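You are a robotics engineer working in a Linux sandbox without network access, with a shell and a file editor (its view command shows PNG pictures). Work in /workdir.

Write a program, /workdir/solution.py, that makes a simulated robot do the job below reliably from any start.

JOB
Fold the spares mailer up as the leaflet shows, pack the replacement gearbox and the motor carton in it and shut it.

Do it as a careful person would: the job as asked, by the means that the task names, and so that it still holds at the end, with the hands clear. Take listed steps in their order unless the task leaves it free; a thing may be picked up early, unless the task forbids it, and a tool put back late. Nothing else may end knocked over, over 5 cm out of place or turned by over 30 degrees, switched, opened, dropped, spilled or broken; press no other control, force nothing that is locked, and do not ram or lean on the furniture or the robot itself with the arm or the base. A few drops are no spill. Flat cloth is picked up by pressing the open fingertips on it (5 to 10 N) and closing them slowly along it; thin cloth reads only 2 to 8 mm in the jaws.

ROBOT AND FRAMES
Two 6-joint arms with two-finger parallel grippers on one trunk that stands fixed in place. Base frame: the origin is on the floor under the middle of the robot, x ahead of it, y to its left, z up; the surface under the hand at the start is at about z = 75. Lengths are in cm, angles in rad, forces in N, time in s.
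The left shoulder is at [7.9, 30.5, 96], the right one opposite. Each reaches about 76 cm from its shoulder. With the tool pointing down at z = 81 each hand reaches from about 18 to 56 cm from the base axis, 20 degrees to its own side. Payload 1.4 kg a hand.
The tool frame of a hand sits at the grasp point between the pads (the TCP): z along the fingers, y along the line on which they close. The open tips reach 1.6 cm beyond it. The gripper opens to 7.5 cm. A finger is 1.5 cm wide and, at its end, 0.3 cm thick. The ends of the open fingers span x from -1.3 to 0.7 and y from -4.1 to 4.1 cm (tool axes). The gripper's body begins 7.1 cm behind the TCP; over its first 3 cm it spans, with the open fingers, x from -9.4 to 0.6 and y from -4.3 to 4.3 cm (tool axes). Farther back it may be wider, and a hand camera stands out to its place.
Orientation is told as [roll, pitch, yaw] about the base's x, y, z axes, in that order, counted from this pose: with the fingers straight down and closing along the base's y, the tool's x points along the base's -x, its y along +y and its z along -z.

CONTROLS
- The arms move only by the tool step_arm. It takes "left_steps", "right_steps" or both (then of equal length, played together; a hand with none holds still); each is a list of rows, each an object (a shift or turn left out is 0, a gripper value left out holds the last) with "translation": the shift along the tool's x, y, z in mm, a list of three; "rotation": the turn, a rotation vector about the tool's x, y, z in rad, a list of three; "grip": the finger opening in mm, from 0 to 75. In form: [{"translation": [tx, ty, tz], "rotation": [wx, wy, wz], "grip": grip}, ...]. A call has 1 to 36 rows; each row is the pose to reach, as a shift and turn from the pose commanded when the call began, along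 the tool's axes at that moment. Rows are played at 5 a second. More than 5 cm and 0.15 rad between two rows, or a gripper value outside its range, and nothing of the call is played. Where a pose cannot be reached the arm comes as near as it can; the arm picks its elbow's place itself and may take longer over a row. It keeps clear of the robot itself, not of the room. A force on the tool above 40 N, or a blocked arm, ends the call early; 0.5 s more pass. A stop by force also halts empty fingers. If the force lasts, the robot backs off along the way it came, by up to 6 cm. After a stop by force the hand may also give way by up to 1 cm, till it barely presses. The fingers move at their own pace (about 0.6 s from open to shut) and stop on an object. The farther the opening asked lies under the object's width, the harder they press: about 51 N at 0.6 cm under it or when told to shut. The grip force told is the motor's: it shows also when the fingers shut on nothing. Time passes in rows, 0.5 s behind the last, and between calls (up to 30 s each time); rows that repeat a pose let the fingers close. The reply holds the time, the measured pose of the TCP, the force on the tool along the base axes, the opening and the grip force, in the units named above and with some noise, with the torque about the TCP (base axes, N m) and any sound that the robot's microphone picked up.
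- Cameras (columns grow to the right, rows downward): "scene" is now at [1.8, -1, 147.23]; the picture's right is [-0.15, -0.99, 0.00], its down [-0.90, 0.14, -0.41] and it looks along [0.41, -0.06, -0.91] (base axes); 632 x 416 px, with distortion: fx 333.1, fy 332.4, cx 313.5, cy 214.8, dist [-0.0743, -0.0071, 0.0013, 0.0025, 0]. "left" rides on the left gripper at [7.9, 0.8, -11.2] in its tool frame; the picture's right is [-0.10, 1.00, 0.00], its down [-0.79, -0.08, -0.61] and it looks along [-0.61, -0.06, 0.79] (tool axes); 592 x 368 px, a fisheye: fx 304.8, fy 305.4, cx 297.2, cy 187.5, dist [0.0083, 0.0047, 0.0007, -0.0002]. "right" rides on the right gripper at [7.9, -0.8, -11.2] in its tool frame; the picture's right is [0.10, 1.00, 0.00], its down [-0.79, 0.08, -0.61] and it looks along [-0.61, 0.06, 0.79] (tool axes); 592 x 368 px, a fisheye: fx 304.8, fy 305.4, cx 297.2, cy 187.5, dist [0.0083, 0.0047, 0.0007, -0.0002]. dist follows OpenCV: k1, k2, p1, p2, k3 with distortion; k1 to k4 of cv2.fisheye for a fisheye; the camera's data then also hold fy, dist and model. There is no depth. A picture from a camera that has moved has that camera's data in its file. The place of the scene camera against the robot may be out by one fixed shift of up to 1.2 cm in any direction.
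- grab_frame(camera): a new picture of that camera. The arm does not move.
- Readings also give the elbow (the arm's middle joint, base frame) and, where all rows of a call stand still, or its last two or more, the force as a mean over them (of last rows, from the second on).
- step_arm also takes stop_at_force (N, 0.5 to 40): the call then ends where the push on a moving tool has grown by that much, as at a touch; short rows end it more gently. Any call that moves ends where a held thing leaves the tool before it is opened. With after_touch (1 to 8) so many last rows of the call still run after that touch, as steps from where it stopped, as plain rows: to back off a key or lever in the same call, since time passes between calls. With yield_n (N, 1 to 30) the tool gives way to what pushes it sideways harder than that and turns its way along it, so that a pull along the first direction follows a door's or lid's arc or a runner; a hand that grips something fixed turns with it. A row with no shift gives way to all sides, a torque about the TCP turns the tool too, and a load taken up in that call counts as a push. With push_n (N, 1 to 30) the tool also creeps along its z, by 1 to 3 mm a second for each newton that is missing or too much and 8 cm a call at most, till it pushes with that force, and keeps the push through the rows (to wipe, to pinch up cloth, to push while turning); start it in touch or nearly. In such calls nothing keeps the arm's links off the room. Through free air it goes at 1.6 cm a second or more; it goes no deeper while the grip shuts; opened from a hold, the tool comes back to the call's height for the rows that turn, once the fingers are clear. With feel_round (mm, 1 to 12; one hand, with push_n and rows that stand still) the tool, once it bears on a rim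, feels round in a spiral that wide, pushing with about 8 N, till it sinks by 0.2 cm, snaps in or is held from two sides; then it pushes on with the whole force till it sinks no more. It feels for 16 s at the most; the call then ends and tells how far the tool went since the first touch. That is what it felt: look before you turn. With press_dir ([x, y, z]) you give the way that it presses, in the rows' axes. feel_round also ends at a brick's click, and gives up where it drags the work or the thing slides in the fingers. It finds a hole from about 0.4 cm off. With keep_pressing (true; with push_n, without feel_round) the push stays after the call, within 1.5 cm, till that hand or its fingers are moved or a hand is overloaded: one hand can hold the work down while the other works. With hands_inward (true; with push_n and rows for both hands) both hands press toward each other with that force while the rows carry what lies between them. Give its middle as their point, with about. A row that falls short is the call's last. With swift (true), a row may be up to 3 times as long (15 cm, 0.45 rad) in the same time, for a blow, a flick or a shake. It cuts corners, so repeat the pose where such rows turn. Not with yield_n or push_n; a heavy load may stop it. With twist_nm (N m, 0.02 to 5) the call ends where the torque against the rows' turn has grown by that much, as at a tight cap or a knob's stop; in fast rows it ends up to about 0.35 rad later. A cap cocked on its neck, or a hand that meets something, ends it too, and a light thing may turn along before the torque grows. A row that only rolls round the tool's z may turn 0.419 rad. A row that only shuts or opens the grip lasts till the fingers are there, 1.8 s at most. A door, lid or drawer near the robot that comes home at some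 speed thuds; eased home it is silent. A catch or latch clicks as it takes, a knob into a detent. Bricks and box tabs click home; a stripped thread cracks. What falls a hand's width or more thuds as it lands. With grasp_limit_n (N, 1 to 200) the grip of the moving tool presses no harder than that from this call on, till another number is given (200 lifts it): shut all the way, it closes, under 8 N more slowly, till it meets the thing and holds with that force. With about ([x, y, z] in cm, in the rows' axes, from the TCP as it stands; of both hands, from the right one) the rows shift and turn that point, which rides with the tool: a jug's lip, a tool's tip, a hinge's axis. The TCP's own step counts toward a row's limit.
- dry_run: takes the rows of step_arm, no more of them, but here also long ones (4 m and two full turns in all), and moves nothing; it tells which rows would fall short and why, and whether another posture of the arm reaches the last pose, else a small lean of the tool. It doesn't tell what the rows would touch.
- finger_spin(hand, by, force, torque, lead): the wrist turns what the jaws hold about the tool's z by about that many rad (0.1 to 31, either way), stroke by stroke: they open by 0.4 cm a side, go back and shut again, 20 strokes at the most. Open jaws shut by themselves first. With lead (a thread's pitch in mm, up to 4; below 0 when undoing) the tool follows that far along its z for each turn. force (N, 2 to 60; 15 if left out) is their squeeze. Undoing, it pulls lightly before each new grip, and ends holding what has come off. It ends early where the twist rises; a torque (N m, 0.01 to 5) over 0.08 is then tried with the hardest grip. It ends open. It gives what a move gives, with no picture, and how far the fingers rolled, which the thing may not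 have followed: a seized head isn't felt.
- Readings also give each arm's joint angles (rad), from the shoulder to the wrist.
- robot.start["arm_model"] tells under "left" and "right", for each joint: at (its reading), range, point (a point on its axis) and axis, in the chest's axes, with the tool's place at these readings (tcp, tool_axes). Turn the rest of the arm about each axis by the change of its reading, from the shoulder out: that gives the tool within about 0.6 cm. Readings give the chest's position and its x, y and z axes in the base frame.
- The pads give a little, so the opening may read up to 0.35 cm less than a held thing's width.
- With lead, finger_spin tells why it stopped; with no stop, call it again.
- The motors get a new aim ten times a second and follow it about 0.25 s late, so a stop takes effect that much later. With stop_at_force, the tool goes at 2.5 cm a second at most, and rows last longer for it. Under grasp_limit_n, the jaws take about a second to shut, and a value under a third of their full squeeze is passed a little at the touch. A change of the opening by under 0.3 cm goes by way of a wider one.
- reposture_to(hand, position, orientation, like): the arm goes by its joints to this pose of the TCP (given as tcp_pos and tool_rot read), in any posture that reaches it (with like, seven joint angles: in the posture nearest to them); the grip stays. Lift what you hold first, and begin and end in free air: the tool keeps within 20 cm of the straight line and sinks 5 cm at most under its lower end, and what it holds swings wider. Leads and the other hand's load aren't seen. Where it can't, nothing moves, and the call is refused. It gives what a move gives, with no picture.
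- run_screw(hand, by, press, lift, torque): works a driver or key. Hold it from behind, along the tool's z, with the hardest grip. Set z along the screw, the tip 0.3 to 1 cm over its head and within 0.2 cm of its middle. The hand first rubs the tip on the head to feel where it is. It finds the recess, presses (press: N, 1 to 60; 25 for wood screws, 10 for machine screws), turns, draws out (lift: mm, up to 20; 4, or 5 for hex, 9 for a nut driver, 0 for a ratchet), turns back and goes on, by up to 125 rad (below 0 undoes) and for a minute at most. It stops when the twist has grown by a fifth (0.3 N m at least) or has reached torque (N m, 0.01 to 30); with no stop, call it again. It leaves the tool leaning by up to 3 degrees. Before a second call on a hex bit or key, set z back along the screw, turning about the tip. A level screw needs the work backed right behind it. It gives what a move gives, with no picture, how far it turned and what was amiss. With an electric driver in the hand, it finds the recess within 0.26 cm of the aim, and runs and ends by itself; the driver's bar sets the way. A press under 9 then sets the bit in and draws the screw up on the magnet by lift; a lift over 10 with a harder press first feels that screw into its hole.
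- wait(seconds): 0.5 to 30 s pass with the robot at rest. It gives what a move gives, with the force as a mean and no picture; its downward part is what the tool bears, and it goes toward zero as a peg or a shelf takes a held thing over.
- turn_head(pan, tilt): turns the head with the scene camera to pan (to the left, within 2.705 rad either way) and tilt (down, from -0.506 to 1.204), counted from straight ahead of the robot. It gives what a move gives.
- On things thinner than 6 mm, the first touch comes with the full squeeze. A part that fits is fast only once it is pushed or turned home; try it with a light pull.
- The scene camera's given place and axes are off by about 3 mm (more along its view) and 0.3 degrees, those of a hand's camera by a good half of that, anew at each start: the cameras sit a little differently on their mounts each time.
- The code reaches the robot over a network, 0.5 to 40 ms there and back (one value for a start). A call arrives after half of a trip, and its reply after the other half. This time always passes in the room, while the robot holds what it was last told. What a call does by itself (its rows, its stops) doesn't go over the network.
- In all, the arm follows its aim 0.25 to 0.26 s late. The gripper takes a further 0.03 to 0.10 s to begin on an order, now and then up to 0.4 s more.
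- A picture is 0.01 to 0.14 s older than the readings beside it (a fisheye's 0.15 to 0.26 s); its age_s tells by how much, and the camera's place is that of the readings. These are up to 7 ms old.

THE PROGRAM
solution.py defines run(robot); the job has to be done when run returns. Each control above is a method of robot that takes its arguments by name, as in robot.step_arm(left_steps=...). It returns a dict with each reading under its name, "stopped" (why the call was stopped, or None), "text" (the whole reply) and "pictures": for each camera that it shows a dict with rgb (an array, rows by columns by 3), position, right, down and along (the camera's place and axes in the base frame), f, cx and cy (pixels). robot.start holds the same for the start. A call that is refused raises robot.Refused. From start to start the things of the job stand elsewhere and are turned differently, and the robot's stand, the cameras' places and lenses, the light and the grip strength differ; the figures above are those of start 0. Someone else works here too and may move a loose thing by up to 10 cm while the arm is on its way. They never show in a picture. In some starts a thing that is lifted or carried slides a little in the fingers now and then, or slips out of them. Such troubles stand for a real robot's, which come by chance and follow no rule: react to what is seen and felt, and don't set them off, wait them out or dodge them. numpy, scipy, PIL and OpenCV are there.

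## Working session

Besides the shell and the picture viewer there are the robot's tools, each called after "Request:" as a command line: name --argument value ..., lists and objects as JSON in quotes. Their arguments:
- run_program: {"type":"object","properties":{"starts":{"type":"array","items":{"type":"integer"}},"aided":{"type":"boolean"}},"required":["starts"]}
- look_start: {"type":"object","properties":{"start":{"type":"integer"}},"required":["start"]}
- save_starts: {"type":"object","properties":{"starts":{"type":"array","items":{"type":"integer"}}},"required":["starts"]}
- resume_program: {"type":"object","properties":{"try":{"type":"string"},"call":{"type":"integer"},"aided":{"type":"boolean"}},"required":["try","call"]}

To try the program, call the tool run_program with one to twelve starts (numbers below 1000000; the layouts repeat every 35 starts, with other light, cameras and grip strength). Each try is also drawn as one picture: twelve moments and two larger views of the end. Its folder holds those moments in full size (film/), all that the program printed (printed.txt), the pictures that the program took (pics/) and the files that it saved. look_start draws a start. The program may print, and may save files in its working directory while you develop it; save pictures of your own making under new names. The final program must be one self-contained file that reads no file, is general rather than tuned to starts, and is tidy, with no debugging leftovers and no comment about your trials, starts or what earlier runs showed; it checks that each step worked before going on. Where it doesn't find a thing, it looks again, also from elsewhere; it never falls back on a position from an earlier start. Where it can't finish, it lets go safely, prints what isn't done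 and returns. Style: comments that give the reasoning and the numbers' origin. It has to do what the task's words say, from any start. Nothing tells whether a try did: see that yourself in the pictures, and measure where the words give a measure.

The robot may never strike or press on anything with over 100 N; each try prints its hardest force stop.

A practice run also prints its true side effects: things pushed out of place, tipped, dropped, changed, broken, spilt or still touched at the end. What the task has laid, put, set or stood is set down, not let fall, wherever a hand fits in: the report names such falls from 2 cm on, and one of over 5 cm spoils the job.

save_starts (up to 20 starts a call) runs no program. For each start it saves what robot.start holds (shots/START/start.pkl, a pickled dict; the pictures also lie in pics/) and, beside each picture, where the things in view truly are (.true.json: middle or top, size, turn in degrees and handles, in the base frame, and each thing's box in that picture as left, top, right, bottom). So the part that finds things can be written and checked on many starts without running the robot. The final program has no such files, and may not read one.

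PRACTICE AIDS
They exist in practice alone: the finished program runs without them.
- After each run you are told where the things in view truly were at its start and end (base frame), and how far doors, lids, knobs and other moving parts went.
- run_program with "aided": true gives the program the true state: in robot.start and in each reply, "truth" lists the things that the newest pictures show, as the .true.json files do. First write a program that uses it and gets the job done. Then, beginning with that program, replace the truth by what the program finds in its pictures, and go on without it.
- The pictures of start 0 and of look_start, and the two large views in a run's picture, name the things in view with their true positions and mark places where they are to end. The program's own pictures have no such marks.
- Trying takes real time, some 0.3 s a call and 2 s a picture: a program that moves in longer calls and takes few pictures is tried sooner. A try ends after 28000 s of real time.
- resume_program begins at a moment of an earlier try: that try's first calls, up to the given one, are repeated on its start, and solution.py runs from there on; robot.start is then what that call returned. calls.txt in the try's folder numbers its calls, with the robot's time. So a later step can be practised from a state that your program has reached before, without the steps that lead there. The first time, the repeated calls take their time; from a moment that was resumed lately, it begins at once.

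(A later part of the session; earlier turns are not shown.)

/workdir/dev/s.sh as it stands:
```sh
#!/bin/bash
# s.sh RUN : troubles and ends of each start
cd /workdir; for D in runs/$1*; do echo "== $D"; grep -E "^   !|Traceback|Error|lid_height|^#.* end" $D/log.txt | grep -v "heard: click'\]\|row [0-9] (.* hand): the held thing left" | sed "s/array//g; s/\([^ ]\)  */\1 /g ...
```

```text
truly, at the end (base frame, cm): spares mailer middle [41.8, 2.9, 75.1], turned 178.0 degrees; replacement gearbox middle [41.9, -0.2, 76.3], turned -180.0 degrees; spares mailer inside top [41.7, 2.5, 75.3], turned 178.0 degrees; motor carton middle [41.6, 3.9, 76.3], turned -6.0 degrees; spares mailer right wall top middle [33.2, 3.1, 81.1], turned to 78.3 degrees (shut 90.0, open 0.0); spares mailer front wall middle [41.9, 7.5, 78.1], turned to 91.2 degrees (shut 90.0, open 0.0); spares mailer tuck flap middle [41.9, 7.2, 78.0], turned to 85.8 degrees (shut 90.0, open 0.0); spares mailer right inner wall middle [33.6, 3.1, 78.3], turned to 100.9 degrees (shut 90.0, open 0.0); spares mailer right outer wall middle [32.9, 3.1, 78.1], turned to 89.6 degrees (shut 90.0, open 0.0); spares mailer right lid wing middle [34.3, 2.7, 78.7], turned to 96.3 degrees (shut 90.0, open 0.0); spares mailer lid middle [41.7, 2.7, 80.8], turned to 93.6 degrees (shut 90.0, open 0.0); spares mailer back wall middle [41.6, -1.8, 78.1], turned to 89.4 degrees (shut 90.0, open 0.0); spares mailer right back ear middle [33.2, 0.4, 78.0], turned to 89.4 degrees (shut 90.0, open 0.0)
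truly, parts that move: spares mailer tuck flap turns from 90 (shut) to 0 (open) degrees: -0 at the start, -1.1 to 117.6 on the way, 85.8 at the end; spares mailer left lid wing turns from 90 (shut) to 0 (open) degrees: 0 at the start, 0 to 164 on the way, 96.8 at the end; spares mailer lid turns from 90 (shut) to 0 (open) degrees: -0 at the start, -8.2 to 103.5 on the way, 93.6 at the end; spares mailer right lid wing turns from 90 (shut) to 0 (open) degrees: 0 at the start, 0 to 166.7 on the way, 96.3 at the end; spares mailer right front ear turns from 90 (shut) to 0 (open) degrees: -0 at the start, -17.2 to 146.7 on the way, 89.4 at the end; spares mailer right inner wall turns from 90 (shut) to 0 (open) degrees: -0 at the start, -0 to 110.3 on the way, 100.9 at the end; spares mailer right wall top turns from 90 (shut) to 0 (open) degrees: -0 at the start, -0 to 93.5 on the way, 78.3 at the end; spares mailer right outer wall turns from 90 (shut) to 0 (open) degrees: -0 at the start, -0 to 90.5 on the way, 89.6 at the end
The mailer is folded, packed and shut.

start 173: the program ran to its end; ended at 693 s after 386 calls; force stops 0; side effects: none; picture: runs/058_start173/film.png
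truly, at the start (base frame, cm): spares mailer middle [40.7, 4.6, 75.1], turned -82.0 degrees; replacement gearbox middle [45.7, 29.4, 76.0], turned -69.0 degrees; spares mailer inside top [41.1, 4.7, 75.3], turned -82.0 degrees; motor carton middle [29.8, -10.0, 76.0], turned -40.0 degrees; spares mailer right front ear middle [34.7, -6.8, 75.1], turned to -0.0 degrees (shut 90.0, open 0.0); spares mailer right wall top middle [42.7, -10.3, 75.1], turned to -0.0 degrees (shut 90.0, open 0.0); spares mailer right outer wall middle [42.3, -7.1, 75.1], turned to -0.0 degrees (shut 90.0, open 0.0); spares mailer right inner wall middle [43.2, -13.5, 75.1], turned to -0.0 degrees (shut 90.0, open 0.0); spares mailer front wall middle [33.2, 3.6, 75.1], turned to 0.0 degrees (shut 90.0, open 0.0); spares mailer right back ear middle [49.5, -4.8, 75.1], turned to 0.0 degrees (shut 90.0, open 0.0); spares mailer back wall middle [48.3, 5.6, 75.1], turned to -0.0 degrees (shut 90.0, open 0.0); spares mailer left front ear middle [31.9, 14.0, 75.1], turned to -0.0 degrees (shut 90.0, open 0.0); spares mailer right lid wing middle [56.9, -3.1, 75.1], turned to 0.0 degrees (shut 90.0, open 0.0); spares mailer left outer wall middle [39.1, 16.3, 75.1], turned to -0.0 degrees (shut 90.0, open 0.0); spares mailer lid middle [55.6, 6.6, 75.1], turned to -0.0 degrees (shut 90.0, open 0.0); spares mailer left back ear middle [46.7, 16.0, 75.1], turned to 0.0 degrees (shut 90.0, open 0.0)
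truly, at the end (base frame, cm): spares mailer middle [41.1, 1.0, 75.1], turned -176.0 degrees; replacement gearbox middle [41.8, -2.1, 76.3], turned -176.0 degrees; spares mailer inside top [41.1, 0.6, 75.3], turned -176.0 degrees; spares mailer front wall middle [40.8, 5.6, 78.1], turned to 91.3 degrees (shut 90.0, open 0.0); spares mailer tuck flap middle [40.8, 5.3, 78.0], turned to 85.7 degrees (shut 90.0, open 0.0); spares mailer right wall top middle [32.6, 0.5, 81.1], turned to 78.0 degrees (shut 90.0, open 0.0); spares mailer right back ear middle [32.8, -2.2, 78.0], turned to 89.4 degrees (shut 90.0, open 0.0); spares mailer right inner wall middle [33.0, 0.5, 78.3], turned to 101.1 degrees (shut 90.0, open 0.0); spares mailer right outer wall middle [32.3, 0.5, 78.1], turned to 89.6 degrees (shut 90.0, open 0.0); spares mailer lid middle [41.1, 0.8, 80.8], turned to 93.6 degrees (shut 90.0, open 0.0); spares mailer right lid wing middle [33.7, 0.2, 78.7], turned to 96.0 degrees (shut 90.0, open 0.0); spares mailer back wall middle [41.4, -3.7, 78.1], turned to 89.3 degrees (shut 90.0, open 0.0)
truly, parts that move: spares mailer right front ear turns from 90 (shut) to 0 (open) degrees: -0 at the start, -22.7 to 147.2 on the way, 89.4 at the end; spares mailer right wall top turns from 90 (shut) to 0 (open) degrees: -0 at the start, -0 to 94.7 on the way, 78 at the end; spares mailer right outer wall turns from 90 (shut) to 0 (open) degrees: -0 at the start, -0 to 90.4 on the way, 89.6 at the end; spares mailer right inner wall turns from 90 (shut) to 0 (open) degrees: -0 at the start, -0 to 112.5 on the way, 101.1 at the end; spares mailer front wall turns from 90 (shut) to 0 (open) degrees: 0 at the start, -0.1 to 146.3 on the way, 91.3 at the end; spares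 mailer right back ear turns from 90 (shut) to 0 (open) degrees: 0 at the start, -13.6 to 148 on the way, 89.4 at the end; spares mailer back wall turns from 90 (shut) to 0 (open) degrees: -0 at the start, -0 to 142.7 on the way, 89.3 at the end; spares mailer left front ear turns from 90 (shut) to 0 (open) degrees: -0 at the start, -22.7 to 152.4 on the way, 89.4 at the end
The mailer is folded, packed and shut.

start 182: the program ran to its end; ended at 621 s after 347 calls; force stops 0; side effects: none; picture: runs/058_start182/film.png
truly, at the start (base frame, cm): spares mailer middle [42.1, -0.5, 75.1], turned -25.0 degrees; replacement gearbox middle [33.1, 49.5, 76.0], turned 170.0 degrees; spares mailer inside top [42.3, -0.1, 75.3], turned -25.0 degrees; motor carton middle [32.4, -18.2, 76.0], turned 41.0 degrees; spares mailer left front ear middle [29.5, -2.8, 75.1], turned to -0.0 degrees (shut 90.0, open 0.0); spares mailer left outer wall middle [31.4, 4.5, 75.1], turned to -0.0 degrees (shut 90.0, open 0.0); spares mailer left wall top middle [28.4, 5.9, 75.1], turned to -0.0 degrees (shut 90.0, open 0.0); spares mailer front wall middle [38.9, -7.3, 75.1], turned to 0.0 degrees (shut 90.0, open 0.0); spares mailer left inner wall middle [25.6, 7.2, 75.1], turned to -0.0 degrees (shut 90.0, open 0.0); spares mailer left back ear middle [35.7, 10.7, 75.1], turned to 0.0 degrees (shut 90.0, open 0.0); spares mailer right front ear middle [48.5, -11.7, 75.1], turned to -0.0 degrees (shut 90.0, open 0.0); spares mailer back wall middle [45.3, 6.4, 75.1], turned to -0.0 degrees (shut 90.0, open 0.0); spares mailer right outer wall middle [52.8, -5.5, 75.1], turned to -0.0 degrees (shut 90.0, open 0.0); spares mailer left lid wing middle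 [39.5, 17.3, 75.1], turned to 0.0 degrees (shut 90.0, open 0.0); spares mailer right wall top middle [55.8, -6.8, 75.1], turned to -0.0 degrees (shut 90.0, open 0.0); spares mailer right back ear middle [54.8, 1.8, 75.1], turned to 0.0 degrees (shut 90.0, open 0.0)
truly, at the end (base frame, cm): replacement gearbox middle [41.9, -1.1, 76.3], turned 1.0 degrees; spares mailer inside top [41.5, 1.7, 75.3], turned -179.0 degrees; spares mailer right wall top middle [33.0, 2.0, 81.1], turned to 79.0 degrees (shut 90.0, open 0.0); spares mailer front wall middle [41.5, 6.7, 78.1], turned to 91.3 degrees (shut 90.0, open 0.0); spares mailer tuck flap middle [41.5, 6.4, 78.0], turned to 85.9 degrees (shut 90.0, open 0.0); spares mailer right inner wall middle [33.4, 2.0, 78.3], turned to 100.1 degrees (shut 90.0, open 0.0); spares mailer right outer wall middle [32.7, 2.0, 78.1], turned to 89.6 degrees (shut 90.0, open 0.0); spares mailer right lid wing middle [33.9, 1.6, 78.7], turned to 91.2 degrees (shut 90.0, open 0.0); spares mailer right back ear middle [33.0, -0.7, 78.0], turned to 89.4 degrees (shut 90.0, open 0.0); spares mailer lid middle [41.5, 1.9, 80.8], turned to 93.5 degrees (shut 90.0, open 0.0); spares mailer back wall middle [41.6, -2.6, 78.1], turned to 89.3 degrees (shut 90.0, open 0.0)
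truly, parts that move: spares mailer left front ear turns from 90 (shut) to 0 (open) degrees: -0 at the start, -22.2 to 155.8 on the way, 89.3 at the end; spares mailer left outer wall turns from 90 (shut) to 0 (open) degrees: -0 at the start, -0 to 90.5 on the way, 89.6 at the end; spares mailer left wall top turns from 90 (shut) to 0 (open) degrees: -0 at the start, -0 to 91.5 on the way, 79.1 at the end; spares mailer front wall turns from 90 (shut) to 0 (open) degrees: 0 at the start, 0 to 146.2 on the way, 91.3 at the end; spares mailer left inner wall turns from 90 (shut) to 0 (open) degrees: -0 at the start, -0 to 110.2 on the way, 100.1 at the end; spares mailer left back ear turns from 90 (shut) to 0 (open) degrees: 0 at the start, -14.7 to 136.6 on the way, 89.4 at the end; spares mailer right front ear turns from 90 (shut) to 0 (open) degrees: -0 at the start, -22.2 to 141.4 on the way, 89.3 at the end; spares mailer back wall turns from 90 (shut) to 0 (open) degrees: -0 at the start, -0 to 143.2 on the way, 89.3 at the end
The mailer is folded, packed and shut.
```

```bash
cd /workdir && ls && dev/s.sh 058 200
```

```text
__pycache__
dev
keep
pics
runs
shots
solution.py
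src
start0
tmp
== runs/058_start106
   lid_height 5.9
#632 end 
== runs/058_start110
   lid_height 5.7
#636 end 
== runs/058_start113
   lid_height 5.8
#627 end 
== runs/058_start114
   ! FAILED check+4 the front wall stays at 4 degrees
   lid_height 5.6
#662 end 
== runs/058_start128
   ! FAILED pick+22 the gearbox shows in a new place at each look
   ! FAILED check+4 the left front ear stays at 0 degrees
   lid_height 6.0
#775 end 
== runs/058_start132
   ! FAILED pick+22 the motor carton shows in a new place at each look
   ! FAILED pick+22 the motor carton shows in a new place at each look
   lid_height 5.9
#650 end 
== runs/058_start133
   lid_height 5.7
#663 end 
== runs/058_start137
   lid_height 5.7
#640 end 
== runs/058_start143
   lid_height 5.7
#646 end 
== runs/058_start161
   lid_height 5.8
#632 end 
== runs/058_start173
   ! FAILED check+4 the left outer wall stays at 2 degrees
   lid_height 5.7
#693 end 
== runs/058_start182
   ! 317.0 call 200 ['stopped in row 10 (right hand): the held thing left the tool; the commanded pose is now the measured one']
   lid_height 5.8
#621 end 
```

```bash
cd /workdir && cat src/p1.py
```

```text
"""Fold a roll-end mailer, pack the gearbox and the motor carton in it and shut it.

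The blank is slid square to the robot, and its long walls are raised by one hand from each side.
The box is then turned to face the robot. The hands take turns to hold its front wall and to work
on their own end: they fold the ears in, roll the side walls over them and fold the lid's wings.
The parts are set down inside, the box is turned sideways again, and the lid is tucked in.

Two things shape every step. The card springs back to about 0.6 of the angle it was bent to, less
8 degrees, so each crease is bent far past square and held there for a while. And the arms are soft
and misread their own pose, so they are calibrated on the blank, and push by leading their joints.

Lengths are in cm and in the base frame, forces in N; creases and leans are in degrees.
"""
import re
from functools import partial

import cv2
import numpy as np
from scipy.spatial.transform import Rotation

TABLE = 75.0                        # height of the table top, from the task
UP = np.array([0.0, 0.0, 1.0])
HANDS = ("left", "right")
SIGN = {"left": 1, "right": -1}     # the side of the base's y axis that an arm is on
OTHER = {"left": "right", "right": "left"}


class Failed(Exception):
    """A step went wrong; the text says what was seen or felt."""


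def unit(v):
    v = np.asarray(v, float)
    return v / np.linalg.norm(v, axis=-1, keepdims=True)


def turn(vector):
    """The matrix of a rotation vector."""
    return cv2.Rodrigues(np.asarray(vector, float))[0]


def turn_of(matrix):
    """The rotation vector of a matrix."""
    return Rotation.from_matrix(matrix).as_rotvec()


def about_z(angle):
    return turn([0, 0, angle])


def wrap(angle, period=2 * np.pi):
    return (angle + period / 2) % period - period / 2


def cosd(degrees):
    return np.cos(np.radians(degrees))


def sind(degrees):
    return np.sin(np.radians(degrees))


# ------------------------------------------------------------------------------------ arms

# Link lengths and joint ranges are those of robot.start["arm_model"].
SHOULDER = np.array([6.0, 30.0, 96.0])
SHOULDER_OFFSET, UPPER_ARM, FOREARM, ELBOW_OFFSET, WRIST_LINK = 2.0, 26.4, 24.5, 6.0, 7.4
WRIST_IN_TOOL = np.array([-4.4, 0.0, -16.63])
JOINT_LOW = np.array([-2.58, -1.536, 0.035, -1.536, 0.035, -2.059])
JOINT_HIGH = np.array([3.019, 2.059, 3.054, 1.536, 3.106, 2.059])
STIFFNESS = np.array([80, 80, 80, 10, 10, 10]) * 100.0   # N cm/rad: joint torque over joint lag
TOOL_DOWN = np.diag([-1.0, 1.0, -1.0])
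PLATE = (18.3, 88.2)                # the hand's bulk must be ahead of this x or above this z (by dry_run)
WRIST_MOTOR = 7.0                   # how far it stands out from the wrist, as the head camera shows
TIP = np.array([0.0, 0.0, 1.3])     # where the shut fingertips touch, in the tool frame


def forward(hand, q):
    """The fingertips' place and the tool's axes, and each joint's place and axis."""
    s = SIGN[hand]
    shoulder = SHOULDER * [1, s, 1]
    plane = about_z(-s * q[0])
    pivot = shoulder + plane[:, 0] * SHOULDER_OFFSET
    elbow = pivot + plane @ turn([0, q[1], 0]) @ [0, 0, UPPER_ARM]
    fore = plane @ turn([0, q[1] + q[2] - np.pi / 2, 0])
    knuckle = elbow + fore @ [FOREARM, 0, ELBOW_OFFSET]
    link = fore @ turn([0, q[3] - np.pi / 2, 0])
    wrist = knuckle - link[:, 2] * WRIST_LINK
    flange = link @ turn([s * (q[4] - np.pi / 2), 0, 0])
    axes = flange @ about_z(s * q[5]) @ TOOL_DOWN
    places = np.array([shoulder, pivot, elbow, knuckle, wrist, wrist])
    spins = np.array([-s * UP, plane[:, 1], plane[:, 1], plane[:, 1], s * link[:, 0], s * flange[:, 2]])
    return wrist + axes @ (TIP - WRIST_IN_TOOL), axes, places, spins


def inverse(hand, tip, axes):
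    """The joint angles for a pose, and the room (rad) left to the nearest limit."""
    s = SIGN[hand]
    wrist = tip + axes @ (WRIST_IN_TOOL - TIP) - SHOULDER * [1, s, 1]
    bearing = np.arctan2(wrist[1], wrist[0])
    local = about_z(-bearing) @ axes @ TOOL_DOWN
    pitch = np.arctan2(local[0, 2], local[2, 2])
    roll = -np.arcsin(np.clip(local[1, 2], -1, 1))
    spin = np.arctan2(local[1, 0], local[1, 1])
    out = np.hypot(wrist[0], wrist[1]) - SHOULDER_OFFSET + WRIST_LINK * np.sin(pitch)
    up = wrist[2] + WRIST_LINK * np.cos(pitch)
    fore, span = np.hypot(FOREARM, ELBOW_OFFSET), np.hypot(out, up)
    bend = np.arccos(np.clip((span ** 2 - UPPER_ARM ** 2 - fore ** 2) / (2 * UPPER_ARM * fore), -1, 1))
    lift = np.arctan2(out, up) - np.arctan2(fore * np.sin(bend), UPPER_ARM + fore * np.cos(bend))
    elbow = bend + np.arctan2(ELBOW_OFFSET, FOREARM)
    q = np.array([-s * bearing, lift, elbow, pitch + np.pi - lift - elbow, np.pi / 2 + s * roll, s * spin])
    return q, min((q - JOINT_LOW).min(), (JOINT_HIGH - q).min(), (UPPER_ARM + fore - span) / 10)


class Pose:
    """The point between the fingertips, the tool's axes, the opening and the force (N) to exert."""

    def __init__(self, tip, axes, grip=0.0, force=(0, 0, 0)):
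        self.tip, self.axes, self.grip, self.force = np.asarray(tip, float), axes, grip, np.asarray(force, float)

    def shifted(self, by):
        return Pose(self.tip + by, self.axes, self.grip, self.force)

    def raised(self, by):
        return self.shifted(by * UP)

    def backed(self, by):
        """Drawn back along the fingers."""
        return self.shifted(-by * self.axes[:, 2])

    def gripping(self, grip):
        return Pose(self.tip, self.axes, grip, self.force)

    def pushing(self, force):
        return Pose(self.tip, self.axes, self.grip, force * np.ones(3))

    def carried(self, start, end):
        """Riding with the mailer from one place (x, y, yaw) to another."""
        swing = about_z(end[2] - start[2])
        return Pose(swing @ (self.tip - [*start[:2], 0]) + [*end[:2], 0], swing @ self.axes, self.grip)

    def bulk(self):
        """The middles of the hand's bulky parts: camera, wrist, the body's corners and the fingers' roots."""
        pairs = [(-7.8, 3, -8.5), (-1, 3, -8.5), (-6, self.grip / 2 + 1, -5.5), (-1, self.grip / 2 + 0.7, -4.5)]
        points = [(8.5, 0, -12), WRIST_IN_TOOL] + [(x, s * y, z) for x, y, z in pairs for s in (1, -1)]
        return self.tip + (points - TIP) @ self.axes.T

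    def toward(self, other, share):
        swing = turn(share * turn_of(other.axes @ self.axes.T))
        return Pose(self.tip + share * (other.tip - self.tip), swing @ self.axes, other.grip,
                    self.force + share * (other.force - self.force))


class Arms:
    """Moves the hands to true poses; `error(hand, q)` tells how the truth differs from the readings."""

    def __init__(self, robot, error):
        self.robot, self.error, self.reply = robot, error, robot.start
        self.clicks = 0                 # how many have been heard
        self.rack = (np.inf, -np.inf)   # the near corner of the rack to the right of the table, once it is seen
        self.sent = {hand: self.reading(hand) for hand in HANDS}
        self.aim = {hand: self.pose(hand) for hand in HANDS}

    def call(self, control, **arguments):
        self.reply = getattr(self.robot, control)(**arguments)
        self.clicks += "click" in self.reply["text"]

    def joints(self, hand):
        return np.delete(np.array(self.reply[hand + "_joint angles"], float), 2)  # the third is a dummy

    def width(self, hand):
        return self.reply[hand + "_width"]

    def reading(self, hand):
        axes = Rotation.from_euler("xyz", self.reply[hand + "_tool_rot"]).as_matrix() @ TOOL_DOWN
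        return Pose(self.reply[hand + "_tcp_pos"] + axes @ TIP, axes, self.width(hand))

    def pose(self, hand):
        """Where the hand truly is."""
        read, off = self.reading(hand), self.error(hand, self.joints(hand))
        return Pose(read.tip + off[:3], turn(off[3:]) @ read.axes, read.grip)

    def order(self, hand, pose):
        """The pose to command so that the hand truly comes to `pose`."""
        asked = pose
        for _ in range(2):
            off = self.error(hand, inverse(hand, asked.tip, asked.axes)[0])
            asked = Pose(pose.tip - off[:3], turn(-off[3:]) @ pose.axes, pose.grip)
        if pose.force.any():
            # The joints are springs: lead each by the torque that the force asks of it.
            q = inverse(hand, asked.tip, asked.axes)[0]
            tip, _, places, spins = forward(hand, q)
            lead = np.cross(spins, tip - places) @ pose.force / STIFFNESS
            asked = Pose(*forward(hand, q + lead)[:2], pose.grip)
        for _ in range(20):             # tip the hand forward until its camera is off the robot's plate
            if np.any(asked.bulk()[0, ::2] > PLATE):
                break
            asked.axes = turn([0, 0.02, 0]) @ asked.axes
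        return asked

    def exerted(self, hand):
        """The force at the fingertips, from how far the joints lag; friction blurs each lag alike."""
        q, sent = self.joints(hand), self.sent[hand]
        tip, _, places, spins = forward(hand, q)
        lag = inverse(hand, sent.tip, sent.axes)[0] - q
        return np.linalg.lstsq(np.cross(spins, tip - places) / STIFFNESS[:, None], lag, rcond=None)[0]

    def room(self, hand, pose):
        """How far a pose is from the joints' ends (rad), and from the robot's own plate and the rack (dm)."""
        asked = self.order(hand, pose)
        q, joints = inverse(hand, asked.tip, asked.axes)
        x, _, z = asked.bulk().T
        plate = min(np.maximum(x - PLATE[0], z - PLATE[1]).min(), asked.tip[0] - PLATE[0] + 1.5)
        _, _, places, spins = forward(hand, q)
        x, y, _ = np.vstack([pose.bulk(), places[4] + WRIST_MOTOR * SIGN[hand] * spins[4]]).T
        rack = np.maximum(self.rack[0] - x, y - self.rack[1]).min() - 4         # the radius of those parts
        return min(joints, plate / 10, rack / 10)

    def sweep(self, hand, pose):
        """A way through free air on which each joint turns steadily, so that none meets its end."""
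        ends = self.aim[hand], pose
        first, last = (inverse(hand, asked.tip, asked.axes)[0] for asked in (self.order(hand, end) for end in ends))
        path = []
        for share in (0.2, 0.4, 0.6, 0.8):
            q = first + share * (last - first)
            (tip, axes, _, _), off = forward(hand, q), self.error(hand, q)
            height = ends[0].toward(pose, share).tip[2]
            path.append(Pose([*(tip + off[:3])[:2], height], turn(off[3:]) @ axes, pose.grip))
        return path + [pose]

    def move(self, paths, speed=20.0, settle=0, tries=3):
        """Take each hand named in `paths` through its poses at `speed` cm/s, in step with the other."""
        paths = {hand: [path] if isinstance(path, Pose) else list(path) for hand, path in paths.items()}
        rows = {hand: [self.aim[hand]] for hand in paths}
        for leg in range(max(map(len, paths.values()))):
            ends = {hand: (rows[hand][-1], path[min(leg, len(path) - 1)]) for hand, path in paths.items()}
            # Five rows are played a second, and a row may turn by 0.15 rad at most.
            asked = [(self.order(hand, a), self.order(hand, b)) for hand, (a, b) in ends.items()]
            count = int(np.ceil(max(max(np.linalg.norm(b.tip - a.tip) / (speed / 5),
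                                        np.linalg.norm(turn_of(b.axes @ a.axes.T)) / 0.12, 1)
                                    for a, b in asked)))
            for a, b in ends.values():
                if b.tip[2] < TABLE + 0.8:      # land at 2.5 cm/s, or the touch is a blow
                    count = max(count, int(np.ceil((a.tip[2] - b.tip[2]) / 0.51)))
            for hand, (a, b) in ends.items():
                rows[hand] += [a.toward(b, (k + 1) / count) for k in range(count)]
        rows = {hand: poses[1:] + poses[-1:] * settle for hand, poses in rows.items()}
        for first in range(0, len(next(iter(rows.values()))), 36):
            self._play({hand: poses[first:first + 36] for hand, poses in rows.items()}, tries)

    def wait(self, seconds):
        self.call("wait", seconds=seconds)

    def steps(self, hand, orders):
        """The rows of step_arm for poses to command."""
        origin = self.sent[hand]
        return [{"translation": (10 * (origin.axes.T @ (p.tip - p.axes @ TIP - origin.tip) + TIP)).tolist(),
                 "rotation": turn_of(origin.axes.T @ p.axes).tolist(),
                 "grip": float(np.clip(10 * p.grip, 0, 75))} for p in orders]

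    def reaches(self, hand, poses):
        steps = self.steps(hand, [self.order(hand, pose) for pose in poses])
        return "fall short" not in self.robot.dry_run(**{hand + "_steps": steps})["text"]

    def _play(self, rows, tries):
        orders = {hand: [self.sent[hand]] for hand in rows}
        for hand, poses in rows.items():
            for pose in poses:
                last, asked = orders[hand][-1], self.order(hand, pose)
                for _ in range(3):      # at a joint's end, give up some of the lean rather than the place
                    q = inverse(hand, asked.tip, asked.axes)[0]
                    asked.axes = forward(hand, np.clip(q, JOINT_LOW + 0.02, JOINT_HIGH - 0.02))[1]
                angle = np.linalg.norm(turn_of(asked.axes @ last.axes.T))
                asked.axes = last.toward(asked, 0.148 / max(angle, 0.148)).axes
                orders[hand].append(asked)
        self.call("step_arm", **{hand + "_steps": self.steps(hand, orders[hand][1:]) for hand in rows})
        for hand in rows:
            self.sent[hand], self.aim[hand] = orders[hand][-1], rows[hand][-1]
        stopped, text = self.reply["stopped"], self.reply["text"]
        if not stopped and "out of reach" not in text:
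            return
        # A stop slackens both arms. Most come from the joints' friction on top of a push, or from jaws
        # that close further as card gives way, so the rest of the way is tried again, slowly.
        done = re.search(r"row (\d+)", text)
        rest = {hand: rows[hand][int(done[1]) - bool(stopped):] if done else [] for hand in rows}
        rest = {hand: rest.get(hand, []) + [self.aim[hand]] for hand in HANDS}
        short = max(map(float, re.findall(r"short by ([\d.]+) cm", text)), default=0)
        self.anchor()
        if "click" in text:             # a tab has gone home, and the push has done its work
            rest.update({hand: [self.aim[hand]] for hand in rows})
        if tries > 1 and "leant on" not in text:
            self.move(rest, 6, 1, tries - 1)
        elif stopped or short > 1.5 or any(np.linalg.norm(self.aim[h].tip - rest[h][-1].tip) > 2 for h in rows):
            raise Failed(stopped or "a pose is out of reach")

    def anchor(self):
        """Make the commanded poses known again, by commanding those that are read."""
        for hand in HANDS:
            self.sent[hand], self.aim[hand] = self.reading(hand), self.pose(hand).gripping(self.aim[hand].grip)
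            try:
                self.call("reposture_to", hand=hand, position=self.reply[hand + "_tcp_pos"],
                          orientation=self.reply[hand + "_tool_rot"])
            except self.robot.Refused:
                pass                    # the reading is within a few millimetres of the command anyway
```

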